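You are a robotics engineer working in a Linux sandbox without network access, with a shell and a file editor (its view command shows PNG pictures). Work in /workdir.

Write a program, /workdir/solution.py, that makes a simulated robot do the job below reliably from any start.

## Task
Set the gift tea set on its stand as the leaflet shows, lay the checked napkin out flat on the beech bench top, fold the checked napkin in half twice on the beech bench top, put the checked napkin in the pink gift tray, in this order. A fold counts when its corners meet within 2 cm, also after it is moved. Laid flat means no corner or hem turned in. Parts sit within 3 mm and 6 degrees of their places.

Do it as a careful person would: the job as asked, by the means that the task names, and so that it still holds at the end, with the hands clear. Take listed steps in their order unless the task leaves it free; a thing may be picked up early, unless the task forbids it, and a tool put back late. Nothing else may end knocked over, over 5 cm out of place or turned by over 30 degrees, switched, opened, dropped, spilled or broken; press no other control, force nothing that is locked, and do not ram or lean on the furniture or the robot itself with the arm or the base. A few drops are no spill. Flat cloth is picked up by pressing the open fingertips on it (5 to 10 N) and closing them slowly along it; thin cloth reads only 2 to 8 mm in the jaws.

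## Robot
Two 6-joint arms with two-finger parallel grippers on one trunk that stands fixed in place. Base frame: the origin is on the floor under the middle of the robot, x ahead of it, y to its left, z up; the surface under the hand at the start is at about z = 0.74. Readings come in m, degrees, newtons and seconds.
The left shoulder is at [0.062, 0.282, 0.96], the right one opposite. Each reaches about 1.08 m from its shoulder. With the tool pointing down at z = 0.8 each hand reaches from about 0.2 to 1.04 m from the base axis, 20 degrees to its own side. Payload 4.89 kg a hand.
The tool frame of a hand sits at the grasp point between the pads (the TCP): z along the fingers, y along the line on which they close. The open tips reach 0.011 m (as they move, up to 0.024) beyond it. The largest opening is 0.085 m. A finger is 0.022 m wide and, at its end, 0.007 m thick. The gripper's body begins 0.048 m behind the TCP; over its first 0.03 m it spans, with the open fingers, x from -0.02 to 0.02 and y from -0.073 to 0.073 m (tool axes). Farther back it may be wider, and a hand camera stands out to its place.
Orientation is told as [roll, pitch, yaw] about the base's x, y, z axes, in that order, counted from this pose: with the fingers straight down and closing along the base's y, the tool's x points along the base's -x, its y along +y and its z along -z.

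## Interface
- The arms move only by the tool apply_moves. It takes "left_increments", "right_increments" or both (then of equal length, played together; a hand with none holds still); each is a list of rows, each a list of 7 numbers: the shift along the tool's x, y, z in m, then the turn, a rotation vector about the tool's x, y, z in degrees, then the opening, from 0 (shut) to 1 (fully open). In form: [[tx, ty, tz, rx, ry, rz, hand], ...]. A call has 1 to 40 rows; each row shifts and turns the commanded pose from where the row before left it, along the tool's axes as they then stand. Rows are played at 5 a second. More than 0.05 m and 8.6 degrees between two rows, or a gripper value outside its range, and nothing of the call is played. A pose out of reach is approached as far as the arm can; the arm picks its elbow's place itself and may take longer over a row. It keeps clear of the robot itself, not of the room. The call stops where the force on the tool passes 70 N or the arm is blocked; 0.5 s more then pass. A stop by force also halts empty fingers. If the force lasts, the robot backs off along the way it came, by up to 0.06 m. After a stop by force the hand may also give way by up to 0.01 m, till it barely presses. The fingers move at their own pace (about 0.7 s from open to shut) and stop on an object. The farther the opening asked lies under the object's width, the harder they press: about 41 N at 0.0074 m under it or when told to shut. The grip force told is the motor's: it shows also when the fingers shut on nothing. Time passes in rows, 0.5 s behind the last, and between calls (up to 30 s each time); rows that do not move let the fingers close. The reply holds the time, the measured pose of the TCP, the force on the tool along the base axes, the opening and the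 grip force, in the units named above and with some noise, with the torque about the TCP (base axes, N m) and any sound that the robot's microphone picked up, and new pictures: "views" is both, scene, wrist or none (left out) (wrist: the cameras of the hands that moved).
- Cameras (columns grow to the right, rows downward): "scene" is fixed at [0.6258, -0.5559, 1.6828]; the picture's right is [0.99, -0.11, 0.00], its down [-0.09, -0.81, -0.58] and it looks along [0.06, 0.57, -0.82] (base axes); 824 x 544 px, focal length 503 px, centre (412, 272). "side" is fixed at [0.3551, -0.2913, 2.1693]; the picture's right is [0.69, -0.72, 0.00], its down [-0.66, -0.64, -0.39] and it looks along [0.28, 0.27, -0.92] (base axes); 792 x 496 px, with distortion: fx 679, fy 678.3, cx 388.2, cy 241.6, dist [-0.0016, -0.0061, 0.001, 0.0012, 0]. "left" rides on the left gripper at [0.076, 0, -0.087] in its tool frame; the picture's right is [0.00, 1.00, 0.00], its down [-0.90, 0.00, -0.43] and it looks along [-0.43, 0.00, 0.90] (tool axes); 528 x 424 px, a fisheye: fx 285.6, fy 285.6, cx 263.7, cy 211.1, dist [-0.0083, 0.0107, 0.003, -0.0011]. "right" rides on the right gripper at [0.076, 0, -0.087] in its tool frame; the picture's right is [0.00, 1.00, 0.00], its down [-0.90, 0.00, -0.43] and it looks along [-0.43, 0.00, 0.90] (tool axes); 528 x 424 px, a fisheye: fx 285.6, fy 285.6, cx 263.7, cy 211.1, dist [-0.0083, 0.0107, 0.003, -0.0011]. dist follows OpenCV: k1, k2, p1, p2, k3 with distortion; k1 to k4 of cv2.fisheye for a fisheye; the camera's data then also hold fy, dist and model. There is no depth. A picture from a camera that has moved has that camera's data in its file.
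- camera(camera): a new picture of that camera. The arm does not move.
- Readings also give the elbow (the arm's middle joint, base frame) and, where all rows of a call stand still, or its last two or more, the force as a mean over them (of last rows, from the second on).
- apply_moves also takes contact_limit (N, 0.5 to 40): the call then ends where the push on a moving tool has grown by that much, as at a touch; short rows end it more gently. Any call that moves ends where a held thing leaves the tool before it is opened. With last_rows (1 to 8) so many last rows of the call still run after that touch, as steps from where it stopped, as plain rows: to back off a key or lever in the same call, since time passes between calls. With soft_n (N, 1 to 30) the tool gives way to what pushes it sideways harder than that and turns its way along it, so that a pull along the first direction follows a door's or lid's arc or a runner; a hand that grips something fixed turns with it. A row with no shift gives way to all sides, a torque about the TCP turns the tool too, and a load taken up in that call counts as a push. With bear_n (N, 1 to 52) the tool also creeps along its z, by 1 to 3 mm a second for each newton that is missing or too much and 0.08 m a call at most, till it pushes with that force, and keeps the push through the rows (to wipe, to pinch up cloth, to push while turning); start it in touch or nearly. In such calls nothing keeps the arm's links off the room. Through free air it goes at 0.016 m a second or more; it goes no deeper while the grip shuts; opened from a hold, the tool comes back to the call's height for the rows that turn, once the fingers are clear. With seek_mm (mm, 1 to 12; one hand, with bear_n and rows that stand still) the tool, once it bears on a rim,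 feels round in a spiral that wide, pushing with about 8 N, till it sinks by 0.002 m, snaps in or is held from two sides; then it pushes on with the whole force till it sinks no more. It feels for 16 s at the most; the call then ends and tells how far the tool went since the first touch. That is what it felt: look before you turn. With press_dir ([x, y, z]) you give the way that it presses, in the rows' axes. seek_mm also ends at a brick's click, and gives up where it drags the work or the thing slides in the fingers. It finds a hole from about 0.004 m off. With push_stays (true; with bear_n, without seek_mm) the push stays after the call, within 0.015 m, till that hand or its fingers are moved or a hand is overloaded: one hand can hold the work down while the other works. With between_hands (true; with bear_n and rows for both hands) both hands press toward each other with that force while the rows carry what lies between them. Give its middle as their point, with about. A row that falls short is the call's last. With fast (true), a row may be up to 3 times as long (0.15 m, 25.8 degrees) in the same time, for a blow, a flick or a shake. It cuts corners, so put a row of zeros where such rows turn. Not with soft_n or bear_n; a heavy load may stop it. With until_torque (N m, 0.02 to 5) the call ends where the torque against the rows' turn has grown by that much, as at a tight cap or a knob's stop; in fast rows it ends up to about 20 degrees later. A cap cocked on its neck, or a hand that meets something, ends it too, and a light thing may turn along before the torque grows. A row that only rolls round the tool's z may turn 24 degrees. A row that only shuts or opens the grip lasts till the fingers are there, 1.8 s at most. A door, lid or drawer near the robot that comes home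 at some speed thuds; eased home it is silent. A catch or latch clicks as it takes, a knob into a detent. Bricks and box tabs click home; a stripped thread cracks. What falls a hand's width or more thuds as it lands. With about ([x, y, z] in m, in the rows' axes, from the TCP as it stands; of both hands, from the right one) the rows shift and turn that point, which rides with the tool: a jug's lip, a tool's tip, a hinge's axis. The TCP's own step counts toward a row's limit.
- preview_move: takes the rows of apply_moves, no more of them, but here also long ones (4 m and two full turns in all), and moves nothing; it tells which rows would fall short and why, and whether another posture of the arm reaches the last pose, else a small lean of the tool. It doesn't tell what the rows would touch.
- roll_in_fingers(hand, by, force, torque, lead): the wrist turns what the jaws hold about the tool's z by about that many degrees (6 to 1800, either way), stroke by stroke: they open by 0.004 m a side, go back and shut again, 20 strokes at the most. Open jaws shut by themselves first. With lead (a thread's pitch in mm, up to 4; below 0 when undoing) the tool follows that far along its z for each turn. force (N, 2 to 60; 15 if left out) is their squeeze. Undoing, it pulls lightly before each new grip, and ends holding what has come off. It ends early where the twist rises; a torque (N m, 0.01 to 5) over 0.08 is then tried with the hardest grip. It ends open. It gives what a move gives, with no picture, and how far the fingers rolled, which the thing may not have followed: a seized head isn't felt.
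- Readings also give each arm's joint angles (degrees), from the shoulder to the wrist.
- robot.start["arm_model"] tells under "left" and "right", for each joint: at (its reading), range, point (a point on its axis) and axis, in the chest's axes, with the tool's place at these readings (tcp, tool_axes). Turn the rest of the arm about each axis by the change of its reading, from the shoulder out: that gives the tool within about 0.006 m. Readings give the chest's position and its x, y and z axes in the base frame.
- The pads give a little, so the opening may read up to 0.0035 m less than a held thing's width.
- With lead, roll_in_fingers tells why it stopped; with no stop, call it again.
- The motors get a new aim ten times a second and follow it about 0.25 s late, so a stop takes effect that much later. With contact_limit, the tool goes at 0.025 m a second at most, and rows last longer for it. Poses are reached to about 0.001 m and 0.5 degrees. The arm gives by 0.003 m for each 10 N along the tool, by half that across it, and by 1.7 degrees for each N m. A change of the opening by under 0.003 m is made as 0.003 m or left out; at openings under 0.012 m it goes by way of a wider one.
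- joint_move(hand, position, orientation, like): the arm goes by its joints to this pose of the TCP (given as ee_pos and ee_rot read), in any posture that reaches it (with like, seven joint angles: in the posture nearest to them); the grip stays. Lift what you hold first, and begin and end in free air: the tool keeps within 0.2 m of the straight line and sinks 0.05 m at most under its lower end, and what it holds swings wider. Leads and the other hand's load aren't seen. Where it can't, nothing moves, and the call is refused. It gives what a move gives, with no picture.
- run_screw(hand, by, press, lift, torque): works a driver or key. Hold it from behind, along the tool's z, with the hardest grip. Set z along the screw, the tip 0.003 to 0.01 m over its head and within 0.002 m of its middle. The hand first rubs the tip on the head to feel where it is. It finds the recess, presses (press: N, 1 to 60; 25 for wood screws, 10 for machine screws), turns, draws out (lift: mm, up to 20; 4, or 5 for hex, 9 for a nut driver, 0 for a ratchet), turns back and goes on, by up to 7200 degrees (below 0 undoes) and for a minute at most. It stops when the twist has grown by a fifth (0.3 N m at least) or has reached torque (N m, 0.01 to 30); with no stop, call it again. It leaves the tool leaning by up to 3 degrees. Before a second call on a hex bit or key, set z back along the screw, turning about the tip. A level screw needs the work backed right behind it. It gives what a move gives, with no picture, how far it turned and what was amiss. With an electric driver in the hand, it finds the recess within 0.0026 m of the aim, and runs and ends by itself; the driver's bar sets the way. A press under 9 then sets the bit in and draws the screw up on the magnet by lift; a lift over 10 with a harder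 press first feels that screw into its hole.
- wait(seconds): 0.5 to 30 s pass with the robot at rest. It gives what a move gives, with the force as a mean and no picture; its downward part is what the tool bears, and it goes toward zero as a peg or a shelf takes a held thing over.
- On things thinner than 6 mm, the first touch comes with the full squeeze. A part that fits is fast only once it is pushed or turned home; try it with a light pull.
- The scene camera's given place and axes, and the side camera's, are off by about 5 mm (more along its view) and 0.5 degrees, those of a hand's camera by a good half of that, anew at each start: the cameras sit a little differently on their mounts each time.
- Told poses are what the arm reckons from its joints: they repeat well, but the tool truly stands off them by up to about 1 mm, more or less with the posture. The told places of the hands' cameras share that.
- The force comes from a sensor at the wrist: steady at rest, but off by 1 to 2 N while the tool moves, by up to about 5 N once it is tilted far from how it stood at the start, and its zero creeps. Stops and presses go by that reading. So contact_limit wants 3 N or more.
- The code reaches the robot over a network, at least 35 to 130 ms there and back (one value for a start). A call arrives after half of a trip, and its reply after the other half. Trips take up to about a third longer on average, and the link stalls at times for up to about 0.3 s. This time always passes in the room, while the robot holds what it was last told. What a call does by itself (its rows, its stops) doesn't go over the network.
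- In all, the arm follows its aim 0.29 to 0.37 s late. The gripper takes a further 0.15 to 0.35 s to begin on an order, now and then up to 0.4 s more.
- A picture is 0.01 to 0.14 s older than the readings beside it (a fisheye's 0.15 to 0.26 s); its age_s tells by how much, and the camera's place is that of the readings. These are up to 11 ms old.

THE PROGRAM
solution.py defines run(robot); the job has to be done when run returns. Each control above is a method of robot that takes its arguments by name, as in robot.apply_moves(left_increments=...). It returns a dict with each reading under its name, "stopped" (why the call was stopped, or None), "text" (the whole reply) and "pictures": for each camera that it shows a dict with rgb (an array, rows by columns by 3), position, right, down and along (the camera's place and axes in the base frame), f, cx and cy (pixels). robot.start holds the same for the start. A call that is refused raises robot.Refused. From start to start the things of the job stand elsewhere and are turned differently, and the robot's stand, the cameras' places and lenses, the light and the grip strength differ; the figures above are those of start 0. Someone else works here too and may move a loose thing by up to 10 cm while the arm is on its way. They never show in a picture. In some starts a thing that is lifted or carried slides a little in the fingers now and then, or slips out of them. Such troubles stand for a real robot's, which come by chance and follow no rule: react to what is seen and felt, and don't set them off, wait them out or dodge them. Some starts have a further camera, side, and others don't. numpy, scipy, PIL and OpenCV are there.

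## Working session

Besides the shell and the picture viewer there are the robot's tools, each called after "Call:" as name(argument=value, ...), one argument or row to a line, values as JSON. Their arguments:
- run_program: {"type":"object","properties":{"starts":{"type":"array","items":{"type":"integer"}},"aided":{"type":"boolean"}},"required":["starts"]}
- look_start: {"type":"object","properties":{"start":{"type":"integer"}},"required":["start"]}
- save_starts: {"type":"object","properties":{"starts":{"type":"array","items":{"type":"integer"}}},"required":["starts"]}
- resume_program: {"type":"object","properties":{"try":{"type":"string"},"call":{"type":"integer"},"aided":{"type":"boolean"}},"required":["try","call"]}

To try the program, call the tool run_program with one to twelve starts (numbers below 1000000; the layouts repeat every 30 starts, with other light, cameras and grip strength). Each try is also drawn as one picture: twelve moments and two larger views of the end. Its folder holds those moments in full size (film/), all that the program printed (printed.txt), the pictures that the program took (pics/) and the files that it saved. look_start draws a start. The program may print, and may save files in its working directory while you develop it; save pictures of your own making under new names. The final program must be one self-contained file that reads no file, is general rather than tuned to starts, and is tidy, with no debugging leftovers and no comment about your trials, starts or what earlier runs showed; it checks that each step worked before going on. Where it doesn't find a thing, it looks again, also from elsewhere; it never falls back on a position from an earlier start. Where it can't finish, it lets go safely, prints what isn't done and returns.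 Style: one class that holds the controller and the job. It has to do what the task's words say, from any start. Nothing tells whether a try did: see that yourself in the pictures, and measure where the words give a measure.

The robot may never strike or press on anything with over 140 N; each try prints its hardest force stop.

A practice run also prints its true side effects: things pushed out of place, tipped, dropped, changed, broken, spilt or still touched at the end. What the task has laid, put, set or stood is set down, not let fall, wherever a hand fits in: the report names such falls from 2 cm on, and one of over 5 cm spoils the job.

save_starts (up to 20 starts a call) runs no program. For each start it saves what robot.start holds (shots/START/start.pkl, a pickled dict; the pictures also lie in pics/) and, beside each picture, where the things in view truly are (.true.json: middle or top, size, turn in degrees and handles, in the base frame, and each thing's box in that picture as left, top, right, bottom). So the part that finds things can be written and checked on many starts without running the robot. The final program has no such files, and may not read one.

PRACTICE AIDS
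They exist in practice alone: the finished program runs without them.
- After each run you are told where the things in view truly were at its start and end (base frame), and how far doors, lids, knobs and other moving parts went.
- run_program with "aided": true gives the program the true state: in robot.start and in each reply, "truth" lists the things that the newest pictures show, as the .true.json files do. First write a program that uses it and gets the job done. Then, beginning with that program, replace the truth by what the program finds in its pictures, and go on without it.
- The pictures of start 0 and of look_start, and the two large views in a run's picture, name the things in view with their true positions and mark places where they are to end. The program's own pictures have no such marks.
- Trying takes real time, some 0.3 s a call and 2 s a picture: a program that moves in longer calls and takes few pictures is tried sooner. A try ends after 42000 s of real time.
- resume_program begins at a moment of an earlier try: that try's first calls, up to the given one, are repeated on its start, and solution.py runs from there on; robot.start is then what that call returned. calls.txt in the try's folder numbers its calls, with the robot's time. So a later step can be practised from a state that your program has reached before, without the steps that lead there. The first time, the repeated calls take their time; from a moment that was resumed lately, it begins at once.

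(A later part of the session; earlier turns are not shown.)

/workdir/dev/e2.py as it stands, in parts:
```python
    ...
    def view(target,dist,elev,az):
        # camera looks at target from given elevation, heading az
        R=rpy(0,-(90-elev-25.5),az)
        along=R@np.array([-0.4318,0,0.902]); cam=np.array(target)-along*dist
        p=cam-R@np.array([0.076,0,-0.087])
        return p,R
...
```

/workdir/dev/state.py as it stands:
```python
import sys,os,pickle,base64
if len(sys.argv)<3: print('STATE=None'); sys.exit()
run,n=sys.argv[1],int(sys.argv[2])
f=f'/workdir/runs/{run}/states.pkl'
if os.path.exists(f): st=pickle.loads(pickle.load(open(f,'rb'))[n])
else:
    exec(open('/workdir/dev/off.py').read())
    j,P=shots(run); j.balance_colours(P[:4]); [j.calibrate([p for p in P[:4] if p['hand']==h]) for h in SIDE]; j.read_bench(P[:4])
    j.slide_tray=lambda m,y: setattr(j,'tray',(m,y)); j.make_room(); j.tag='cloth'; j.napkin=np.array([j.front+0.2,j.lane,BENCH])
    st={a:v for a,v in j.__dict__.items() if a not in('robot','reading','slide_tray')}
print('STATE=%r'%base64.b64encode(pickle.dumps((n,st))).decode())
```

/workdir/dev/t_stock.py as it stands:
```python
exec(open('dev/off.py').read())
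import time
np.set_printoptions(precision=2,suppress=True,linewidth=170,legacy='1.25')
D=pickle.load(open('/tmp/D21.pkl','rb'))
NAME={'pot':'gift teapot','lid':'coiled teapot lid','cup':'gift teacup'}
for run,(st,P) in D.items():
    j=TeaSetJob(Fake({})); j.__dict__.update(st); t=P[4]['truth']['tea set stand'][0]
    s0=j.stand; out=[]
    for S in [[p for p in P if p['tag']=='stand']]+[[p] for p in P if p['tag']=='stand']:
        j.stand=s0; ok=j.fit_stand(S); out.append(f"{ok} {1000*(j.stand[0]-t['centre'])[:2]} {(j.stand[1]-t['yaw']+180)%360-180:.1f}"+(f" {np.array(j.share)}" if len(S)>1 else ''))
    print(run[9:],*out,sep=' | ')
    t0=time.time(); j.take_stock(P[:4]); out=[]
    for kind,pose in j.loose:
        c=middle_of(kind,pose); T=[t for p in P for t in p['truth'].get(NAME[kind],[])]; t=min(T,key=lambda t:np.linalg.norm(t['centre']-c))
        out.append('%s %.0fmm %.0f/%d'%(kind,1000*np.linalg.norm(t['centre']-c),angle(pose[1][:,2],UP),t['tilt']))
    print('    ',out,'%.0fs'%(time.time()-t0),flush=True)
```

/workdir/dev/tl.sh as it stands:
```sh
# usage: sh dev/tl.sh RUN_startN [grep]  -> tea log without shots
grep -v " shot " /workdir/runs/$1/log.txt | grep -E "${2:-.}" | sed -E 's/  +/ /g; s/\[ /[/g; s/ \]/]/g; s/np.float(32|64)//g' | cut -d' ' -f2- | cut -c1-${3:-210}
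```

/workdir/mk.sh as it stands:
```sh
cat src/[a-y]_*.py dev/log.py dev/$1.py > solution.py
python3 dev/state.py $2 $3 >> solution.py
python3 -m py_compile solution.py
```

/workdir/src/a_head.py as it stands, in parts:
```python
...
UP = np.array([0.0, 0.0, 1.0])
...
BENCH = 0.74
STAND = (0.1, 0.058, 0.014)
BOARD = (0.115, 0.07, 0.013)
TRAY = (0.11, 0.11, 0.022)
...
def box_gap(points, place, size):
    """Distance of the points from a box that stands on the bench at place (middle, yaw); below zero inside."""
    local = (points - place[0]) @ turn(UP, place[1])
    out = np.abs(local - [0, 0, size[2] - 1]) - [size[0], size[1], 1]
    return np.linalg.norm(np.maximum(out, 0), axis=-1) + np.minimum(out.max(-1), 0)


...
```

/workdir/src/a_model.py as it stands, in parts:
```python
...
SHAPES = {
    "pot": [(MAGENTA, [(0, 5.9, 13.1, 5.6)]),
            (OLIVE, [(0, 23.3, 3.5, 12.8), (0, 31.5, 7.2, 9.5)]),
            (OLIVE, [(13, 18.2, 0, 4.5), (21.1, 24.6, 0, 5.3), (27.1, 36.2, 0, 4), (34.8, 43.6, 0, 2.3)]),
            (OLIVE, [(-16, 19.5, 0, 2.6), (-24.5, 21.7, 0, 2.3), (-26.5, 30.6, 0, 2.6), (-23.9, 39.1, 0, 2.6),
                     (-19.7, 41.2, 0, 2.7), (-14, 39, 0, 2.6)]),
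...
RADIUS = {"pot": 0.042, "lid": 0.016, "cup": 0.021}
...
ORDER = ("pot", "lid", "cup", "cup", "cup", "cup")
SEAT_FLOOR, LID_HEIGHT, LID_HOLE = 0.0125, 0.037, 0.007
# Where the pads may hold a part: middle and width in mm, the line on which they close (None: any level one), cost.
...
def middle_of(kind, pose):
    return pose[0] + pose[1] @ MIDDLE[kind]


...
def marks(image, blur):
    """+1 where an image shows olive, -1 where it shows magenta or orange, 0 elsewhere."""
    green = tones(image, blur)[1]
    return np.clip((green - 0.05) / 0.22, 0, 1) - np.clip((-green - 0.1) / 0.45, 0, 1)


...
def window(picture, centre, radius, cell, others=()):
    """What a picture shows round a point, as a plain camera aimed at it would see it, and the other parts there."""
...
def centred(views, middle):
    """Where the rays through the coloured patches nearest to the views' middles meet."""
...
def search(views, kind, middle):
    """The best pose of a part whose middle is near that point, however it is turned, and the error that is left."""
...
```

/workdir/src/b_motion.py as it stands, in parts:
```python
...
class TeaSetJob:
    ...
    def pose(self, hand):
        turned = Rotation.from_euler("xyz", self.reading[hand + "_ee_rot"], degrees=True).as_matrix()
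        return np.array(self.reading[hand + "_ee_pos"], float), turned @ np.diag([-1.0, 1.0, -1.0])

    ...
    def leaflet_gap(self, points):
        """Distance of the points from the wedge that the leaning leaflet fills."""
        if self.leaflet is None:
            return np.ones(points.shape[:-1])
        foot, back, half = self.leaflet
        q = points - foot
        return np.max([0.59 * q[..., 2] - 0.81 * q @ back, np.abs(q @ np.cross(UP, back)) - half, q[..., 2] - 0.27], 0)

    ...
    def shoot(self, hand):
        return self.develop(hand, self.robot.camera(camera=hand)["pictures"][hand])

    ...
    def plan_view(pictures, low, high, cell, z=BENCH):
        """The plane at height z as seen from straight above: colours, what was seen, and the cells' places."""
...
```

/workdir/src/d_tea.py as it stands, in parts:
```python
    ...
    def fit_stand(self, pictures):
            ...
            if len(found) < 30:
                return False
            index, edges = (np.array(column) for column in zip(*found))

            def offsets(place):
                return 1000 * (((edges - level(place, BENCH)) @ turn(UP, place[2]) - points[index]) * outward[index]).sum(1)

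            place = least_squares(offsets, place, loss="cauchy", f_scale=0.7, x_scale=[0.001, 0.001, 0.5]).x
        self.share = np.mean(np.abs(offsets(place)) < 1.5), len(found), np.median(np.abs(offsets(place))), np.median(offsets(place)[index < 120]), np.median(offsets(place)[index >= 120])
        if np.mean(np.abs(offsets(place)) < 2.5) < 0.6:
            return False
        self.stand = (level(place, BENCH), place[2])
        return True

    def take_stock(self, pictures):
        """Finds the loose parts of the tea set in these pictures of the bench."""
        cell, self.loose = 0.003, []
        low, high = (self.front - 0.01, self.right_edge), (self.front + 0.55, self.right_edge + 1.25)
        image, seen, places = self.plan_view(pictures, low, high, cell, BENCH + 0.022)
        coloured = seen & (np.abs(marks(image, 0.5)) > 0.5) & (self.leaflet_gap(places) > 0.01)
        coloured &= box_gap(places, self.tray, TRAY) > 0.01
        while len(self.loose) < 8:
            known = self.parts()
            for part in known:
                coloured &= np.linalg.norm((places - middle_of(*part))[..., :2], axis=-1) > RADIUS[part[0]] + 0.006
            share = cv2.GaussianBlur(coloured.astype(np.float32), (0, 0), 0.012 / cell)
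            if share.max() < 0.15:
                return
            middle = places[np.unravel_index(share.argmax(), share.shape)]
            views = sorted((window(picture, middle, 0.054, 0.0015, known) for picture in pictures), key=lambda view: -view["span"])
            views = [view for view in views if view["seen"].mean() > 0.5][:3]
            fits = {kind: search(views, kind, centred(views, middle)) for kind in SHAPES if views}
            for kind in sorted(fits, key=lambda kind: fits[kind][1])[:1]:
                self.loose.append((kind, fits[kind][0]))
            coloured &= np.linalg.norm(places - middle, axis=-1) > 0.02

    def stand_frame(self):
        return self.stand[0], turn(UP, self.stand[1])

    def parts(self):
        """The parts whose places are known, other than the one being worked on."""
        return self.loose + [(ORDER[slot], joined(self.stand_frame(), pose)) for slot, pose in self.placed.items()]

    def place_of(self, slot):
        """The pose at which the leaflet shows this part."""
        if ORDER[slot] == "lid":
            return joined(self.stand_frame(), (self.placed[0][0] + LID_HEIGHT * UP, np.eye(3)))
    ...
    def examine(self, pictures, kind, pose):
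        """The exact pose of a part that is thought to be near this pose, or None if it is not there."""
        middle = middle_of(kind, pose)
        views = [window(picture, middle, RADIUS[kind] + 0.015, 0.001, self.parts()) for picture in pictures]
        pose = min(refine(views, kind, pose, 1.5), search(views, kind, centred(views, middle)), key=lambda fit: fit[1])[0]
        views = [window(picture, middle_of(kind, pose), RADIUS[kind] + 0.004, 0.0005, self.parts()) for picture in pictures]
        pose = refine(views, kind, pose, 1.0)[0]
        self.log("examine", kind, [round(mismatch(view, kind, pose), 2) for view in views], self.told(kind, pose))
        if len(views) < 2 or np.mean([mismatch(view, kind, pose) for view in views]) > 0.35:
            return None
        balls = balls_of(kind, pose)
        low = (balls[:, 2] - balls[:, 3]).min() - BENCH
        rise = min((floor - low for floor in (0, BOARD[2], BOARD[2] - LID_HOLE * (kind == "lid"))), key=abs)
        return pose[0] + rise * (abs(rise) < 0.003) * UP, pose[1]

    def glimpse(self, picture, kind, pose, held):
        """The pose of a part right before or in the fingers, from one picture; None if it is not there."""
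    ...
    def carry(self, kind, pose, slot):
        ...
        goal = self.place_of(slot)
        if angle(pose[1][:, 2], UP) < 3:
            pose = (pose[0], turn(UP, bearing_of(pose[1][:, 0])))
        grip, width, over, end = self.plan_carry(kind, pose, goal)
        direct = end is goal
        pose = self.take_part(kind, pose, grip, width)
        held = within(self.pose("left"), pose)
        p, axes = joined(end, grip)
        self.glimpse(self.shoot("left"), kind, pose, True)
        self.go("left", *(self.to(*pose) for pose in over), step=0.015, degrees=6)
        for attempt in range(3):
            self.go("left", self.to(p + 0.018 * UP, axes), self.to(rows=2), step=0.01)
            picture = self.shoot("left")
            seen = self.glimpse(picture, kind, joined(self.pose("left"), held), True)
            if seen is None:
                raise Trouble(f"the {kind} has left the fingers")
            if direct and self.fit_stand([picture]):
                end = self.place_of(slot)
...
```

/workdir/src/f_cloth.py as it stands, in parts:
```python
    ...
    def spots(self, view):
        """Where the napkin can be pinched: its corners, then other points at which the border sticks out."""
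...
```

```bash
cd /workdir && python3 - <<'E'
s=open('src/a_model.py').read()
s=s.replace("SEAT_FLOOR, LID_HEIGHT, LID_HOLE = 0.0125,","SEAT_FLOOR, LID_HEIGHT, LID_HOLE = 0.01,")
open('src/a_model.py','w').write(s)
s=open('src/d_tea.py').read()
s=s.replace("""        self.share = np.mean(np.abs(offsets(place)) < 1.5), len(found), np.median(np.abs(offsets(place))), np.median(offsets(place)[index < 120]), np.median(offsets(place)[index >= 120])
""","""        self.share = np.mean(np.abs(offsets(place)) < 1.5), len(found)
""")
s=s.replace("""        rise = min((floor - low for floor in (0, BOARD[2], BOARD[2] - LID_HOLE * (kind == "lid"))), key=abs)
        return pose[0] + rise * (abs(rise) < 0.003) * UP, pose[1]
""","""        floors = (0, SEAT_FLOOR if box_gap(pose[0], self.stand, STAND) < 0.003 else BOARD[2], BOARD[2] - LID_HOLE * (kind == "lid"))
        rise = min((floor - low for floor in floors), key=abs)
        return pose[0] + rise * (abs(rise) < 0.002) * UP, pose[1]
""")
s=s.replace("""        self.glimpse(self.shoot("left"), kind, pose, True)
""","")
open('src/d_tea.py','w').write(s)
E
OMP_NUM_THREADS=1 python3 dev/t_stock.py | grep -v "|"
```

```text
     ['pot 8mm 95/93', 'cup 6mm 2/0', 'cup 2mm 3/0', 'cup 5mm 2/0', 'cup 4mm 43/42', 'lid 3mm 5/0'] 12s
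     ['cup 2mm 2/0', 'cup 4mm 1/0', 'cup 31mm 143/0', 'cup 3mm 39/40', 'lid 4mm 57/55', 'pot 5mm 1/0'] 14s
     ['cup 2mm 1/0', 'cup 17mm 159/106', 'cup 2mm 107/106', 'cup 2mm 44/41', 'lid 2mm 122/121', 'pot 4mm 1/0'] 12s
     ['cup 2mm 5/0', 'cup 5mm 1/0', 'cup 6mm 1/0', 'cup 5mm 38/39', 'pot 4mm 170/177', 'lid 5mm 118/121'] 10s
     ['pot 4mm 95/93', 'cup 3mm 1/0', 'cup 0mm 2/0', 'cup 5mm 2/0', 'cup 3mm 107/106', 'lid 1mm 1/0'] 13s
     ['cup 4mm 1/0', 'cup 2mm 1/0', 'cup 0mm 2/0', 'pot 6mm 1/0', 'cup 4mm 52/48', 'lid 4mm 2/0'] 12s
     ['pot 8mm 93/93', 'cup 4mm 3/0', 'cup 4mm 1/0', 'cup 4mm 4/0', 'cup 5mm 42/38', 'lid 4mm 3/0'] 15s
     ['pot 7mm 96/93', 'cup 3mm 2/0', 'cup 4mm 2/0', 'cup 5mm 0/0', 'cup 5mm 49/48', 'lid 4mm 1/0'] 11s
     ['cup 4mm 1/0', 'cup 4mm 1/0', 'cup 5mm 37/37', 'cup 9mm 65/50', 'pot 7mm 1/0', 'lid 3mm 2/0'] 10s
     ['cup 2mm 4/0', 'cup 2mm 1/0', 'cup 2mm 2/0', 'cup 1mm 103/106', 'pot 5mm 1/0', 'lid 2mm 4/0'] 14s
```

```bash
cd /workdir && python3 - <<'E'
s=open('src/d_tea.py').read()
a=s.index("    def take_stock"); b=s.index("    def stand_frame")
s=s[:a]+'''    def take_stock(self, pictures):
        """Finds the loose parts of the tea set in these pictures of the bench, then fits each anew among the others."""
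        cell, self.loose, spots = 0.003, [], []
        low, high = (self.front - 0.01, self.right_edge), (self.front + 0.55, self.right_edge + 1.25)
        image, seen, places = self.plan_view(pictures, low, high, cell, BENCH + 0.022)
        coloured = seen & (np.abs(marks(image, 0.5)) > 0.5) & (self.leaflet_gap(places) > 0.01)
        coloured &= box_gap(places, self.tray, TRAY) > 0.01
        while len(self.loose) < 8:
            for part in self.parts():
                coloured &= np.linalg.norm((places - middle_of(*part))[..., :2], axis=-1) > RADIUS[part[0]] + 0.006
            share = cv2.GaussianBlur(coloured.astype(np.float32), (0, 0), 0.012 / cell)
            if share.max() < 0.15:
                break
            spot = places[np.unravel_index(share.argmax(), share.shape)]
            coloured &= np.linalg.norm(places - spot, axis=-1) > 0.02
            if self.identify(pictures, spot):
                spots.append(spot)
        for spot in spots:
            self.loose.pop(0)
            self.identify(pictures, spot)

    def identify(self, pictures, spot):
        """Adds the part that best explains the pictures at this spot to the loose ones."""
        views = sorted((window(picture, spot, 0.054, 0.0015, self.parts()) for picture in pictures), key=lambda view: -view["span"])
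        views = [view for view in views if view["seen"].mean() > 0.4][:3]
        if views:
            fits = {kind: search(views, kind, centred(views, spot)) for kind in SHAPES}
            kind = min(fits, key=lambda kind: fits[kind][1])
            self.loose.append((kind, fits[kind][0]))
        return bool(views)

'''+s[b:]
open('src/d_tea.py','w').write(s)
E
OMP_NUM_THREADS=1 python3 dev/t_stock.py | grep -v "|"
```

```text
     ['pot 8mm 95/93', 'cup 6mm 2/0', 'cup 2mm 3/0', 'cup 5mm 2/0', 'cup 4mm 43/42', 'lid 3mm 5/0'] 24s
     ['cup 2mm 2/0', 'cup 4mm 1/0', 'cup 4mm 1/0', 'cup 3mm 39/40', 'lid 4mm 56/55', 'pot 5mm 1/0'] 30s
     ['cup 2mm 2/0', 'cup 17mm 159/106', 'cup 1mm 107/106', 'cup 2mm 44/41', 'lid 3mm 128/121', 'pot 5mm 0/0'] 29s
     ['cup 2mm 5/0', 'cup 1mm 3/0', 'cup 4mm 1/0', 'cup 5mm 38/39', 'pot 4mm 170/177', 'lid 5mm 118/121'] 25s
     ['pot 4mm 95/93', 'cup 3mm 1/0', 'cup 0mm 2/0', 'cup 2mm 1/0', 'cup 3mm 107/106', 'lid 1mm 2/0'] 28s
     ['cup 4mm 1/0', 'cup 2mm 1/0', 'cup 1mm 2/0', 'pot 6mm 1/0', 'cup 4mm 52/48', 'lid 3mm 1/0'] 28s
     ['pot 7mm 94/93', 'cup 4mm 3/0', 'cup 5mm 3/0', 'cup 4mm 4/0', 'cup 5mm 42/38', 'lid 4mm 3/0'] 33s
     ['pot 7mm 96/93', 'cup 3mm 2/0', 'cup 4mm 1/0', 'cup 5mm 0/0', 'cup 5mm 49/48', 'lid 4mm 2/0'] 25s
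     ['cup 2mm 1/0', 'cup 4mm 1/0', 'cup 5mm 37/37', 'cup 9mm 65/50', 'pot 7mm 1/0', 'lid 3mm 2/0'] 25s
     ['cup 3mm 1/0', 'cup 0mm 1/0', 'cup 2mm 2/0', 'cup 1mm 103/106', 'pot 5mm 1/0', 'lid 2mm 4/0'] 30s
```

```bash
cd /workdir && sh mk.sh m6 && echo ok
```

```text
ok
```

Call:
run_program(
  starts=[0,3,7,8,11,15,19,20,24,25],
  aided=true,
)

```text
start 0: the program ran to its end; ended at 410 s after 190 calls; force stops 0; side effects: none; picture: runs/042_start0/film.png
truly, at the start (base frame, m): tea set stand middle [0.565, 0.295, 0.747], turned -86.0 degrees; gift teapot middle [0.808, 0.175, 0.757], turned 9.0 degrees; coiled teapot lid middle [0.752, 0.293, 0.759], turned -90.0 degrees; gift teacup middle [0.757, 0.474, 0.756], turned 49.0 degrees; gift teacup middle [0.673, 0.411, 0.764], turned -32.0 degrees; gift teacup middle [0.68, 0.241, 0.764], turned -102.0 degrees; gift teacup middle [0.789, 0.416, 0.764], turned 83.0 degrees; checked napkin middle [0.654, 0.094, 0.761], its own corners [[0.59, 0.073, 0.74], [0.684, 0.013, 0.745], [0.765, 0.105, 0.741], [0.559, 0.181, 0.741]], 34% lying open; beech bench top top [0.83, 0.245, 0.74], turned -90.0 degrees; tray top [0.625, -0.258, 0.744], turned -87.0 degrees; pink gift tray middle [0.625, -0.258, 0.751], turned -87.0 degrees; board of tea things middle [0.72, 0.345, 0.746], turned -90.0 degrees
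truly, at the end (base frame, m): tea set stand middle [0.565, 0.295, 0.747], turned -86.0 degrees; gift teapot middle [0.59, 0.293, 0.774], turned -87.0 degrees; coiled teapot lid middle [0.59, 0.298, 0.8], turned -176.0 degrees; gift teacup middle [0.539, 0.22, 0.761], turned -86.0 degrees; gift teacup middle [0.529, 0.365, 0.761], turned -86.0 degrees; gift teacup middle [0.532, 0.316, 0.761], turned -88.0 degrees; gift teacup middle [0.535, 0.269, 0.761], turned -86.0 degrees; checked napkin middle [0.654, 0.094, 0.761], its own corners [[0.59, 0.073, 0.74], [0.684, 0.013, 0.745], [0.765, 0.105, 0.741], [0.559, 0.181, 0.741]], 34% lying open; beech bench top top [0.83, 0.245, 0.74], turned -90.0 degrees; tray top [0.625, -0.258, 0.744], turned -87.0 degrees; pink gift tray middle [0.625, -0.258, 0.751], turned -87.0 degrees; board of tea things middle [0.72, 0.345, 0.746], turned -90.0 degrees

start 3: the program ran to its end; ended at 631 s after 281 calls; force stops 0; side effects: none; picture: runs/042_start3/film.png
truly, at the start (base frame, m): tea set stand middle [0.435, 0.298, 0.747], turned -100.0 degrees; gift teapot middle [0.568, 0.258, 0.777], turned 143.0 degrees; coiled teapot lid middle [0.67, 0.167, 0.752], turned -143.0 degrees; gift teacup middle [0.584, 0.383, 0.764], turned -90.0 degrees; gift teacup middle [0.584, 0.325, 0.764], turned -90.0 degrees; gift teacup middle [0.679, 0.24, 0.764], turned -71.0 degrees; gift teacup middle [0.556, 0.166, 0.756], turned -141.0 degrees; checked napkin middle [0.624, 0.056, 0.756], its own corners [[0.549, 0.047, 0.741], [0.661, -0.007, 0.741], [0.733, 0.07, 0.741], [0.557, 0.153, 0.741]], 28% lying open; beech bench top top [0.73, 0.195, 0.74], turned -90.0 degrees; tray top [0.536, -0.187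, 0.744], turned -66.0 degrees; board of tea things middle [0.62, 0.295, 0.746], turned -90.0 degrees; pink gift tray middle [0.536, -0.187, 0.751], turned -66.0 degrees; tea set leaflet middle [0.948, 0.191, 0.873], turned -86.0 degrees
truly, at the end (base frame, m): tea set stand middle [0.435, 0.298, 0.747], turned -100.0 degrees; gift teapot middle [0.458, 0.29, 0.774], turned -100.0 degrees; coiled teapot lid middle [0.459, 0.295, 0.8], turned 111.0 degrees; gift teacup middle [0.415, 0.374, 0.761], turned -99.0 degrees; gift teacup middle [0.407, 0.326, 0.761], turned -105.0 degrees; gift teacup middle [0.391, 0.231, 0.761], turned -99.0 degrees; gift teacup middle [0.399, 0.279, 0.761], turned -100.0 degrees; checked napkin middle [0.624, 0.056, 0.756], its own corners [[0.549, 0.047, 0.741], [0.661, -0.007, 0.741], [0.733, 0.07, 0.741], [0.557, 0.153, 0.741]], 28% lying open; beech bench top top [0.73, 0.195, 0.74], turned -90.0 degrees; tray top [0.536, -0.187, 0.744], turned -66.0 degrees; board of tea things middle [0.62, 0.295, 0.746], turned -90.0 degrees; pink gift tray middle [0.536, -0.187, 0.751], turned -66.0 degrees

start 7: the program ran to its end; ended at 476 s after 212 calls; force stops 0; side effects: none; picture: runs/042_start7/film.png
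truly, at the start (base frame, m): tea set stand middle [0.527, 0.438, 0.747], turned -99.0 degrees; gift teapot middle [0.864, 0.465, 0.761], turned -101.0 degrees; coiled teapot lid middle [0.826, 0.341, 0.748], turned -32.0 degrees; gift teacup middle [0.637, 0.512, 0.757], turned 57.0 degrees; gift teacup middle [0.789, 0.286, 0.764], turned 132.0 degrees; gift teacup middle [0.669, 0.371, 0.764], turned -177.0 degrees; gift teacup middle [0.745, 0.34, 0.764], turned -179.0 degrees; checked napkin middle [0.661, 0.104, 0.758], its own corners [[0.612, 0.091, 0.743], [0.716, 0.054, 0.741], [0.759, 0.141, 0.741], [0.572, 0.182, 0.741]], 27% lying open; beech bench top top [0.83, 0.295, 0.74], turned -90.0 degrees; tray top [0.655, -0.167, 0.744], turned -84.0 degrees; pink gift tray middle [0.655, -0.167, 0.751], turned -84.0 degrees; board of tea things middle [0.72, 0.395, 0.746], turned -90.0 degrees
truly, at the end (base frame, m): tea set stand middle [0.527, 0.438, 0.747], turned -99.0 degrees; gift teapot middle [0.551, 0.43, 0.774], turned -98.0 degrees; coiled teapot lid middle [0.551, 0.435, 0.8], turned 93.0 degrees; gift teacup middle [0.507, 0.512, 0.761], turned -102.0 degrees; gift teacup middle [0.484, 0.37, 0.761], turned -100.0 degrees; gift teacup middle [0.5, 0.466, 0.761], turned -103.0 degrees; gift teacup middle [0.492, 0.418, 0.761], turned -99.0 degrees; checked napkin middle [0.661, 0.104, 0.758], its own corners [[0.612, 0.091, 0.743], [0.716, 0.054, 0.741], [0.759, 0.141, 0.741], [0.572, 0.182, 0.741]], 27% lying open; beech bench top top [0.83, 0.295, 0.74], turned -90.0 degrees; tray top [0.655, -0.167, 0.744], turned -84.0 degrees; board of tea things middle [0.72, 0.395, 0.746], turned -90.0 degrees; pink gift tray middle [0.655, -0.167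, 0.751], turned -84.0 degrees

start 8: the program ran to its end; ended at 478 s after 210 calls; force stops 0; side effects: none; picture: runs/042_start8/film.png
truly, at the start (base frame, m): tea set stand middle [0.513, 0.282, 0.747], turned -96.0 degrees; gift teapot middle [0.724, 0.485, 0.757], turned -6.0 degrees; coiled teapot lid middle [0.702, 0.293, 0.759], turned -90.0 degrees; gift teacup middle [0.716, 0.381, 0.764], turned 172.0 degrees; gift teacup middle [0.733, 0.2, 0.752], turned 6.0 degrees; gift teacup middle [0.634, 0.317, 0.764], turned -90.0 degrees; gift teacup middle [0.606, 0.456, 0.764], turned -9.0 degrees; checked napkin middle [0.615, 0.037, 0.76], its own corners [[0.546, 0.025, 0.741], [0.652, -0.023, 0.763], [0.72, 0.058, 0.741], [0.566, 0.134, 0.741]], 24% lying open; beech bench top top [0.78, 0.245, 0.74], turned -90.0 degrees; tray top [0.541, -0.208, 0.744], turned -109.0 degrees; pink gift tray middle [0.541, -0.208, 0.751], turned -109.0 degrees; board of tea things middle [0.67, 0.345, 0.746], turned -90.0 degrees
truly, at the end (base frame, m): tea set stand middle [0.513, 0.282, 0.747], turned -96.0 degrees; gift teapot middle [0.537, 0.275, 0.774], turned -97.0 degrees; coiled teapot lid middle [0.537, 0.279, 0.8], turned 161.0 degrees; gift teacup middle [0.474, 0.212, 0.761], turned -96.0 degrees; gift teacup middle [0.479, 0.261, 0.761], turned -95.0 degrees; gift teacup middle [0.489, 0.356, 0.761], turned -95.0 degrees; gift teacup middle [0.484, 0.308, 0.761], turned -98.0 degrees; checked napkin middle [0.615, 0.037, 0.76], its own corners [[0.546, 0.025, 0.741], [0.652, -0.023, 0.763], [0.72, 0.058, 0.741], [0.566, 0.134, 0.741]], 24% lying open; beech bench top top [0.78, 0.245, 0.74], turned -90.0 degrees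; tray top [0.541, -0.208, 0.744], turned -109.0 degrees; board of tea things middle [0.671, 0.34, 0.746], turned -91.0 degrees; pink gift tray middle [0.541, -0.208, 0.751], turned -109.0 degrees

start 11: the program ran to its end; ended at 364 s after 170 calls; force stops 0; side effects: none; picture: runs/042_start11/film.png
truly, at the start (base frame, m): tea set stand middle [0.547, 0.324, 0.747], turned 89.0 degrees; gift teapot middle [0.771, 0.421, 0.777], turned 100.0 degrees; coiled teapot lid middle [0.752, 0.293, 0.759], turned -90.0 degrees; gift teacup middle [0.721, 0.472, 0.756], turned 45.0 degrees; gift teacup middle [0.748, 0.247, 0.764], turned 176.0 degrees; gift teacup middle [0.651, 0.456, 0.764], turned 143.0 degrees; gift teacup middle [0.684, 0.259, 0.764], turned -90.0 degrees; checked napkin middle [0.725, 0.069, 0.757], its own corners [[0.648, 0.063, 0.742], [0.753, 0.003, 0.742], [0.857, 0.048, 0.741], [0.661, 0.177, 0.741]], 31% lying open; beech bench top top [0.83, 0.245, 0.74], turned -90.0 degrees; tray top [0.624, -0.191, 0.744], turned -121.0 degrees; pink gift tray middle [0.624, -0.191, 0.751], turned -121.0 degrees; board of tea things middle [0.72, 0.345, 0.746], turned -90.0 degrees
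truly, at the end (base frame, m): tea set stand middle [0.547, 0.324, 0.747], turned 89.0 degrees; gift teapot middle [0.523, 0.33, 0.774], turned 90.0 degrees; coiled teapot lid middle [0.522, 0.326, 0.8], turned -7.0 degrees; gift teacup middle [0.579, 0.35, 0.761], turned 88.0 degrees; gift teacup middle [0.58, 0.398, 0.761], turned 90.0 degrees; gift teacup middle [0.578, 0.301, 0.761], turned 90.0 degrees; gift teacup middle [0.577, 0.253, 0.761], turned 90.0 degrees; checked napkin middle [0.725, 0.069, 0.757], its own corners [[0.648, 0.063, 0.742], [0.753, 0.003, 0.742], [0.857, 0.048, 0.741], [0.661, 0.177, 0.741]], 31% lying open; beech bench top top [0.83, 0.245, 0.74], turned -90.0 degrees; tray top [0.624, -0.191, 0.744], turned -121.0 degrees; board of tea things middle [0.72, 0.345, 0.746], turned -90.0 degrees; pink gift tray middle [0.624, -0.191, 0.751], turned -121.0 degrees

start 15: the program ran to its end; ended at 454 s after 210 calls; force stops 0; side effects: none; picture: runs/042_start15/film.png
truly, at the start (base frame, m): tea set stand middle [0.453, 0.248, 0.747], turned -90.0 degrees; gift teapot middle [0.652, 0.278, 0.777], turned -90.0 degrees; coiled teapot lid middle [0.708, 0.208, 0.752], turned 120.0 degrees; gift teacup middle [0.701, 0.357, 0.758], turned 135.0 degrees; gift teacup middle [0.555, 0.332, 0.764], turned -33.0 degrees; gift teacup middle [0.631, 0.145, 0.764], turned 82.0 degrees; gift teacup middle [0.59, 0.231, 0.764], turned -27.0 degrees; checked napkin middle [0.625, -0.093, 0.755], its own corners [[0.579, -0.101, 0.742], [0.667, -0.13, 0.741], [0.736, -0.09, 0.741], [0.54, 0.019, 0.741]], 35% lying open; beech bench top top [0.73, 0.145, 0.74], turned -90.0 degrees; tray top [0.552, -0.304, 0.744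], turned -98.0 degrees; pink gift tray middle [0.552, -0.304, 0.751], turned -98.0 degrees; board of tea things middle [0.62, 0.245, 0.746], turned -90.0 degrees; tea set leaflet middle [0.905, 0.17, 0.873], turned -69.0 degrees
truly, at the end (base frame, m): tea set stand middle [0.453, 0.248, 0.747], turned -90.0 degrees; gift teapot middle [0.477, 0.244, 0.774], turned -89.0 degrees; coiled teapot lid middle [0.476, 0.249, 0.8], turned 48.0 degrees; gift teacup middle [0.42, 0.174, 0.761], turned -91.0 degrees; gift teacup middle [0.421, 0.318, 0.761], turned -90.0 degrees; gift teacup middle [0.421, 0.222, 0.761], turned -89.0 degrees; gift teacup middle [0.421, 0.27, 0.761], turned -92.0 degrees; checked napkin middle [0.625, -0.093, 0.755], its own corners [[0.579, -0.101, 0.742], [0.667, -0.13, 0.741], [0.736, -0.09, 0.741], [0.54, 0.019, 0.741]], 35% lying open; beech bench top top [0.73, 0.145, 0.74], turned -90.0 degrees; tray top [0.552, -0.304, 0.744], turned -98.0 degrees; pink gift tray middle [0.552, -0.304, 0.751], turned -98.0 degrees; board of tea things middle [0.62, 0.245, 0.746], turned -90.0 degrees

start 19: the program ran to its end; ended at 571 s after 252 calls; force stops 0; side effects: none; picture: runs/042_start19/film.png
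truly, at the start (base frame, m): tea set stand middle [0.37, 0.16, 0.747], turned -87.0 degrees; gift teapot middle [0.672, 0.07, 0.756], turned 71.0 degrees; coiled teapot lid middle [0.602, 0.143, 0.759], turned -90.0 degrees; gift teacup middle [0.601, 0.212, 0.764], turned -160.0 degrees; gift teacup middle [0.533, 0.206, 0.764], turned -1.0 degrees; gift teacup middle [0.651, 0.316, 0.758], turned -141.0 degrees; gift teacup middle [0.534, 0.142, 0.764], turned -44.0 degrees; checked napkin middle [0.527, -0.059, 0.76], its own corners [[0.471, -0.066, 0.741], [0.57, -0.075, 0.741], [0.639, -0.041, 0.741], [0.446, 0.038, 0.741]], 28% lying open; beech bench top top [0.68, 0.095, 0.74], turned -90.0 degrees; tray top [0.482, -0.384, 0.744], turned -82.0 degrees; board of tea things middle [0.57, 0.195, 0.746], turned -90.0 degrees; tea set leaflet middle [0.872, 0.0, 0.873], turned -104.0 degrees; pink gift tray middle [0.482, -0.384, 0.751], turned -82.0 degrees
truly, at the end (base frame, m): tea set stand middle [0.37, 0.16, 0.747], turned -87.0 degrees; gift teapot middle [0.394, 0.156, 0.774], turned -85.0 degrees; coiled teapot lid middle [0.394, 0.161, 0.8], turned 137.0 degrees; gift teacup middle [0.339, 0.133, 0.761], turned -87.0 degrees; gift teacup middle [0.335, 0.229, 0.761], turned -87.0 degrees; gift teacup middle [0.342, 0.084, 0.761], turned -86.0 degrees; gift teacup middle [0.336, 0.181, 0.761], turned -87.0 degrees; checked napkin middle [0.523, -0.059, 0.758], its own corners [[0.471, -0.068, 0.744], [0.57, -0.075, 0.741], [0.639, -0.041, 0.741], [0.434, 0.031, 0.741]], 29% lying open; beech bench top top [0.68, 0.095, 0.74], turned -90.0 degrees; tray top [0.482, -0.384, 0.744], turned -82.0 degrees; pink gift tray middle [0.482, -0.384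, 0.751], turned -82.0 degrees; board of tea things middle [0.57, 0.195, 0.746], turned -90.0 degrees

start 20: the program ran to its end; ended at 429 s after 190 calls; force stops 0; side effects: none; picture: runs/042_start20/film.png
truly, at the start (base frame, m): tea set stand middle [0.458, 0.328, 0.747], turned -87.0 degrees; gift teapot middle [0.738, 0.288, 0.76], turned 87.0 degrees; coiled teapot lid middle [0.663, 0.191, 0.759], turned -86.0 degrees; gift teacup middle [0.614, 0.327, 0.764], turned 114.0 degrees; gift teacup middle [0.562, 0.287, 0.764], turned -66.0 degrees; gift teacup middle [0.614, 0.201, 0.764], turned 175.0 degrees; gift teacup middle [0.572, 0.124, 0.764], turned 140.0 degrees; checked napkin middle [0.558, -0.032, 0.757], its own corners [[0.489, -0.031, 0.741], [0.582, -0.063, 0.746], [0.638, -0.058, 0.741], [0.493, 0.08, 0.741]], 29% lying open; beech bench top top [0.73, 0.145, 0.74], turned -90.0 degrees; tray top [0.558, -0.318, 0.744], turned -87.0 degrees; board of tea things middle [0.627, 0.24, 0.746], turned -86.0 degrees; pink gift tray middle [0.558, -0.318, 0.751], turned -87.0 degrees; tea set leaflet middle [0.908, 0.074, 0.873], turned -105.0 degrees
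truly, at the end (base frame, m): tea set stand middle [0.458, 0.328, 0.747], turned -87.0 degrees; gift teapot middle [0.483, 0.325, 0.774], turned -87.0 degrees; coiled teapot lid middle [0.483, 0.329, 0.8], turned 139.0 degrees; gift teacup middle [0.425, 0.348, 0.761], turned -89.0 degrees; gift teacup middle [0.422, 0.397, 0.761], turned -87.0 degrees; gift teacup middle [0.429, 0.301, 0.761], turned -86.0 degrees; gift teacup middle [0.432, 0.253, 0.761], turned -87.0 degrees; checked napkin middle [0.558, -0.032, 0.757], its own corners [[0.489, -0.031, 0.741], [0.582, -0.063, 0.746], [0.638, -0.058, 0.741], [0.493, 0.08, 0.741]], 29% lying open; beech bench top top [0.73, 0.145, 0.74], turned -90.0 degrees; tray top [0.558, -0.318, 0.744], turned -87.0 degrees; pink gift tray middle [0.558, -0.318, 0.751], turned -87.0 degrees; board of tea things middle [0.627, 0.24, 0.746], turned -86.0 degrees

start 24: the program ran to its end; ended at 427 s after 188 calls; force stops 0; side effects: none; picture: runs/042_start24/film.png
truly, at the start (base frame, m): tea set stand middle [0.536, 0.322, 0.747], turned 58.0 degrees; gift teapot middle [0.759, 0.503, 0.758], turned 4.0 degrees; coiled teapot lid middle [0.752, 0.293, 0.759], turned -90.0 degrees; gift teacup middle [0.639, 0.463, 0.758], turned 51.0 degrees; gift teacup middle [0.743, 0.349, 0.764], turned 95.0 degrees; gift teacup middle [0.684, 0.41, 0.764], turned 173.0 degrees; gift teacup middle [0.739, 0.237, 0.764], turned -19.0 degrees; checked napkin middle [0.656, 0.107, 0.758], its own corners [[0.598, 0.101, 0.741], [0.677, 0.03, 0.743], [0.755, 0.092, 0.741], [0.591, 0.214, 0.741]], 29% lying open; beech bench top top [0.83, 0.245, 0.74], turned -90.0 degrees; tray top [0.621, -0.122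, 0.744], turned -100.0 degrees; pink gift tray middle [0.621, -0.122, 0.751], turned -100.0 degrees; board of tea things middle [0.72, 0.345, 0.746], turned -90.0 degrees
truly, at the end (base frame, m): tea set stand middle [0.536, 0.322, 0.747], turned 58.0 degrees; gift teapot middle [0.519, 0.339, 0.774], turned 55.0 degrees; coiled teapot lid middle [0.516, 0.334, 0.8], turned -81.0 degrees; gift teacup middle [0.576, 0.327, 0.761], turned 58.0 degrees; gift teacup middle [0.602, 0.368, 0.761], turned 59.0 degrees; gift teacup middle [0.551, 0.286, 0.761], turned 56.0 degrees; gift teacup middle [0.526, 0.246, 0.761], turned 58.0 degrees; checked napkin middle [0.656, 0.107, 0.758], its own corners [[0.598, 0.101, 0.741], [0.677, 0.03, 0.743], [0.755, 0.092, 0.741], [0.591, 0.214, 0.741]], 29% lying open; beech bench top top [0.83, 0.245, 0.74], turned -90.0 degrees; tray top [0.621, -0.122, 0.744], turned -100.0 degrees; board of tea things middle [0.72, 0.345, 0.746], turned -90.0 degrees

start 25: the program ran to its end; ended at 478 s after 237 calls; force stops 0; side effects: none; picture: runs/042_start25/film.png
truly, at the start (base frame, m): tea set stand middle [0.497, 0.329, 0.747], turned -74.0 degrees; gift teapot middle [0.717, 0.409, 0.777], turned -6.0 degrees; coiled teapot lid middle [0.702, 0.343, 0.759], turned -90.0 degrees; gift teacup middle [0.733, 0.521, 0.758], turned -39.0 degrees; gift teacup middle [0.634, 0.425, 0.764], turned -90.0 degrees; gift teacup middle [0.634, 0.367, 0.764], turned -90.0 degrees; gift teacup middle [0.587, 0.485, 0.757], turned -62.0 degrees; checked napkin middle [0.652, 0.143, 0.757], its own corners [[0.586, 0.147, 0.741], [0.7, 0.094, 0.744], [0.76, 0.119, 0.741], [0.587, 0.24, 0.741]], 29%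 lying open; beech bench top top [0.78, 0.295, 0.74], turned -90.0 degrees; tray top [0.589, -0.106, 0.744], turned -98.0 degrees; pink gift tray middle [0.589, -0.106, 0.751], turned -98.0 degrees; board of tea things middle [0.67, 0.395, 0.746], turned -90.0 degrees
truly, at the end (base frame, m): tea set stand middle [0.497, 0.329, 0.747], turned -74.0 degrees; gift teapot middle [0.522, 0.331, 0.774], turned -73.0 degrees; coiled teapot lid middle [0.52, 0.336, 0.8], turned -152.0 degrees; gift teacup middle [0.488, 0.251, 0.761], turned -76.0 degrees; gift teacup middle [0.474, 0.297, 0.761], turned -73.0 degrees; gift teacup middle [0.46, 0.343, 0.761], turned -74.0 degrees; gift teacup middle [0.446, 0.389, 0.761], turned -72.0 degrees; checked napkin middle [0.652, 0.143, 0.757], its own corners [[0.586, 0.147, 0.741], [0.7, 0.094, 0.744], [0.76, 0.119, 0.741], [0.587, 0.24, 0.741]], 29% lying open; beech bench top top [0.78, 0.295, 0.74], turned -90.0 degrees; tray top [0.589, -0.106, 0.744], turned -98.0 degrees; board of tea things middle [0.67, 0.395, 0.746], turned -90.0 degrees
```

```bash
cd /workdir; for s in 0 3 7 8 11 15 19 20 24 25; do echo "== $s"; sh dev/tl.sh 042_start$s 'TROUBLE|Traceback|Error' 150; done; echo; sh dev/tl.sh 042_start3 'plan|examine|off|glimpse True|TROUBLE|feel' 170 | tail -75
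```

```text
== 0
== 3
#46 TROUBLE no way to take the lid
#61 TROUBLE no way to take the lid
== 7
== 8
#24 TROUBLE the pot is not in the fingers as planned
== 11
== 15
== 19
#123 TROUBLE a move was stopped: stopped in row 19 (left hand): the held thing left the tool; the commanded pose is now the measured one
#170 TROUBLE a move was stopped: stopped in row 12 (left hand): the held thing left the tool; the commanded pose is now the measured one
== 20
== 24
#99 TROUBLE the cup has moved
== 25
#181 TROUBLE the cup is not where it was

#23 feel False -0.5 [0.8 0.9 -0.3]
#28 glimpse True 0.06 [0.2686 -0.4608 0.4681] [0.3426 0.4635 -0.0723] at [458.7 290.2 792.1] tilt 0.6 yaw -99.6 ERR [0.7 1.2 -0.9] true tilt 0 yaw -100
#31 feel True 0.5 [-0.1 1.5 1.]
#40 examine pot [0.14, 0.15, 0.11] at [458. 290.5 773.9] tilt 0.1 yaw -99.9 ERR [1. 0.5 -0.1] true tilt 0 yaw -100
#40 off 0 [-0.3615 -0.8191 -0.2847] 0.3698087108619251 0.06694887853098361
#46 examine lid [0.05, 0.04, 0.06] at [669.6 167.1 754.] tilt 57.6 yaw 15.8 ERR [-0.4 0.1 2.] true tilt 55 yaw -143
#46 off 1 [84.5319 220.1696 -41.0006] 57.6388126282503 57.6388126282503
#46 TROUBLE no way to take the lid
#61 examine lid [0.04, 0.04, 0.06] at [669.8 167.1 754.3] tilt 56.8 yaw 24.4 ERR [-0.2 0.1 2.3] true tilt 55 yaw -143
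#61 off 1 [84.5126 220.4227 -41.066] 56.77385888144816 56.77385888144816
#61 TROUBLE no way to take the lid
#76 examine lid [0.06, 0.05, 0.03] at [669.7 166.9 754.1] tilt 56.7 yaw 11.6 ERR [-0.3 -0.1 2.1] true tilt 55 yaw -143
#76 off 1 [84.7443 220.3528 -41.0573] 56.72756354864973 56.72756354864973
#76 plan lid 26.7 width 0.023 direct False tilts 21 20 rest 55 grip [-0.0186 0.005 0.0203] [0.2588 0.9659 -0.] end [0.439 0.092 0.7455]
#80 feel False 0.6 [0.2 1.1 1.2]
#84 glimpse True 0.05 [-3.1969 0.1677 3.8473] [-0.6036 12.5024 -1.8451] at [427.7 84.7 766.1] tilt 66.0 yaw -90.9 ERR [-1.3 -2.3 -3.9] true tilt 52 yaw 101
#87 feel True -2.3 [1. 0.8 -0.7]
#96 examine lid [0.04, 0.03, 0.02] at [428.8 90.8 753.9] tilt 54.4 yaw -102.2 ERR [0.8 -0.2 1.9] true tilt 54 yaw 98
#96 off 1 [201.1949 13.5805 -41.2652] 54.354738616868175 54.354738616868175
#96 plan lid 7.7 width 0.023 direct True tilts 44 10 rest 0 grip [-0.0027 0.0027 0.0308] [0.7071 0.7071 0.] end [0.4587 0.2945 0.7867]
#100 feel False -0.7 [1.2 2.3 2.]
#104 glimpse True 0.02 [-1.8256 -0.8908 3.2916] [0.2907 -0.0914 -0.7624] at [456.6 292.3 815.] tilt 0.6 yaw -98.6 ERR [-1.4 -0.7 -2.] true tilt 0 yaw 111
#107 feel True -2.1 [0.5 0.5 -0.6]
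#116 examine lid [0.05, 0.06, 0.09] at [459.3 295.8 800.9] tilt 0.8 yaw -98.1 ERR [0.3 0.8 0.9] true tilt 0 yaw 111
#116 off 1 [-1.3397 0.4643 1.1954] 0.7508682793394338 0.7508682793394338
#122 examine cup [0.04, 0.06, 0.09] at [584.3 382.9 765.4] tilt 0.5 yaw -89.7 ERR [0.3 -0.1 1.4] true tilt 0 yaw -90
#122 off 2 [-37.9119 164.5654 3.2029] 9.791226795196577 0.4911757050066702
#122 plan cup 0.6 width 0.022 direct True tilts 0 0 rest 0 grip [0. 0. 0.0369] [-0. -1. 0.] end [0.4158 0.3743 0.75]
#126 feel False 0.6 [1.6 0.9 -0.7]
#130 glimpse True 0.08 [0.4763 -0.6411 0.2011] [0.1635 0.0432 0.7428] at [415.5 372.2 778.7] tilt 0.3 yaw -100.3 ERR [0.5 0.2 -0.3] true tilt 0 yaw -100
#133 feel True 0.0 [0.5 0.1 -0.3]
#142 examine cup [0.05, 0.08, 0.17] at [415.4 373.7 762.9] tilt 0.6 yaw -98.6 ERR [0.4 -0.3 1.9] true tilt 0 yaw -99
#142 off 2 [0.1709 -0.3138 0.2318] 1.0687704800917364 0.6278498156393577
#148 examine cup [0.13, 0.09, 0.05] at [584.2 324.7 765.7] tilt 0.7 yaw -89.8 ERR [0.2 -0.3 1.7] true tilt 0 yaw -90
#148 off 3 [-27.7004 173.9617 3.2383] 9.68972721390369 0.6580398522659652
#148 plan cup 0.7 width 0.022 direct True tilts 0 0 rest 0 grip [0. 0. 0.0369] [-0.2588 0.9659 0.] end [0.408 0.328 0.75]
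#152 feel False -0.3 [0.5 1. -0.4]
#156 glimpse True 0.09 [-0.0821 0.1826 0.9051] [0.1857 2.5621 -2.2593] at [408.1 325.8 778.5] tilt 2.6 yaw -97.2 ERR [1.1 -0.2 -0.5] true tilt 0 yaw -100
#159 feel True -0.1 [1.2 1.2 -0.4]
#168 examine cup [0.14, 0.11, 0.07] at [407.3 325.5 762.9] tilt 0.2 yaw -102.8 ERR [0.3 0.5 1.9] true tilt 0 yaw -105
#168 off 3 [0.1988 -0.0262 0.1338] 3.217011732069664 0.1610449812187651
#174 examine cup [0.05, 0.06, 0.13] at [556.2 166.3 757.8] tilt 39.7 yaw -140.2 ERR [0.2 0.3 1.8] true tilt 40 yaw -141
#174 off 4 [77.584 173.0945 -1.4991] 51.2568038212708 39.73576833274198
#174 plan cup 2.5 width 0.022 direct True tilts 21 20 rest 0 grip [-0.0059 -0.0034 0.0397] [-0.5 0.866 -0.] end [0.3997 0.28 0.75]
#178 feel False -0.0 [1.3 0.3 0.3]
#182 glimpse True 0.04 [-0.9547 -0.1761 2.8436] [0.5451 2.4625 1.5397] at [399.2 277.9 776.5] tilt 2.5 yaw -101.3 ERR [1.2 -2.1 -2.5] true tilt 1 yaw -101
#185 feel True 0.2 [0.8 1.5 -1.8]
#194 examine cup [0.12, 0.09, 0.04] at [399.5 278. 762.7] tilt 0.6 yaw -94.7 ERR [0.5 0. 1.7] true tilt 0 yaw -95
#194 off 4 [0.1565 -0.3003 0.2219] 4.965934767205563 0.5850457008932104
#194 plan cup 0.7 width 0.022 direct True tilts 0 0 rest 0 grip [0. 0. 0.0369] [0.2588 0.9659 0.] end [0.4 0.2799 0.75]
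#198 feel False 0.7 [1.7 1.4 0.4]
#202 glimpse True 0.09 [0.1866 -0.0196 0.5737] [0.8266 2.3308 0.6807] at [400.2 278.3 778.9] tilt 2.3 yaw -100.1 ERR [0.2 -0.7 -0.1] true tilt 0 yaw -99
#205 feel True 0.1 [1.4 0.7 0.3]
#214 examine cup [0.16, 0.09, 0.05] at [399. 278.1 763.] tilt 0.6 yaw -96.0 ERR [0. 0.1 2.] true tilt 0 yaw -96
#214 off 4 [0.0494 -0.5986 0.2288] 3.5789320229764834 0.6115576569749233
#214 plan cup 0.7 width 0.022 direct True tilts 0 0 rest 0 grip [0. 0. 0.0369] [-0.2588 -0.9659 0.] end [0.3999 0.2798 0.75]
#218 feel False -0.0 [1.2 0.8 -1.]
#222 glimpse True 0.08 [0.5619 -0.2113 0.0867] [1.9982 -0.1703 0.8234] at [399.3 278.3 779.4] tilt 1.8 yaw -100.5 ERR [0.3 -0.7 0.4] true tilt 0 yaw -100
#225 feel True 0.4 [0.2 0.8 0.]
#234 examine cup [0.05, 0.07, 0.11] at [399.6 278.6 762.9] tilt 0.8 yaw -96.3 ERR [0.6 -0.4 1.9] true tilt 0 yaw -97
#234 off 4 [0.1076 -0.2147 0.2644] 3.3025368875129066 0.7867024137022876
#234 plan cup 0.7 width 0.022 direct True tilts 0 0 rest 0 grip [0. 0. 0.0369] [-0.2588 -0.9659 0.] end [0.4001 0.2802 0.75]
#238 feel False 0.2 [0.4 1.1 -0.5]
#242 glimpse True 0.08 [0.3256 0.7844 0.7267] [1.1707 -0.2365 -0.0296] at [400.1 278.2 778.2] tilt 0.9 yaw -99.5 ERR [0.1 0.2 0.2] true tilt 0 yaw -99
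#245 feel True -0.4 [0.7 0.5 -0.2]
#254 examine cup [0.04, 0.06, 0.11] at [399.2 278.6 762.7] tilt 1.2 yaw -99.3 ERR [0.2 -0.4 1.7] true tilt 0 yaw -100
#254 off 4 [-0.0093 -0.471 0.3516] 1.209460831657056 1.1916015179929826
#260 examine cup [0.07, 0.07, 0.05] at [679.9 239.7 765.4] tilt 0.1 yaw -71.2 ERR [0.9 -0.3 1.4] true tilt 0 yaw -71
#260 off 5 [-55.9824 281.7556 3.1299] 28.34833014330605 0.14173965707598596
#260 plan cup 0.6 width 0.022 direct True tilts 0 0 rest 0 grip [0. 0. 0.0369] [0. 1. 0.] end [0.3922 0.2327 0.75]
#264 feel False 0.7 [0.8 0.8 0.5]
#268 glimpse True 0.08 [-0.286 -0.0689 1.5721] [0.5686 2.4025 -0.1719] at [391.5 231.5 777.] tilt 2.1 yaw -98.7 ERR [0.5 -0.5 -1.] true tilt 0 yaw -99
#271 feel True -0.7 [0.7 0.3 -0.7]
#280 examine cup [0.15, 0.09, 0.05] at [391.3 230.7 762.7] tilt 0.7 yaw -97.7 ERR [0.3 -0.3 1.7] true tilt 0 yaw -99
#280 off 5 [-0.4504 -0.3156 0.2434] 1.8803384171177948 0.6794977230123024
```

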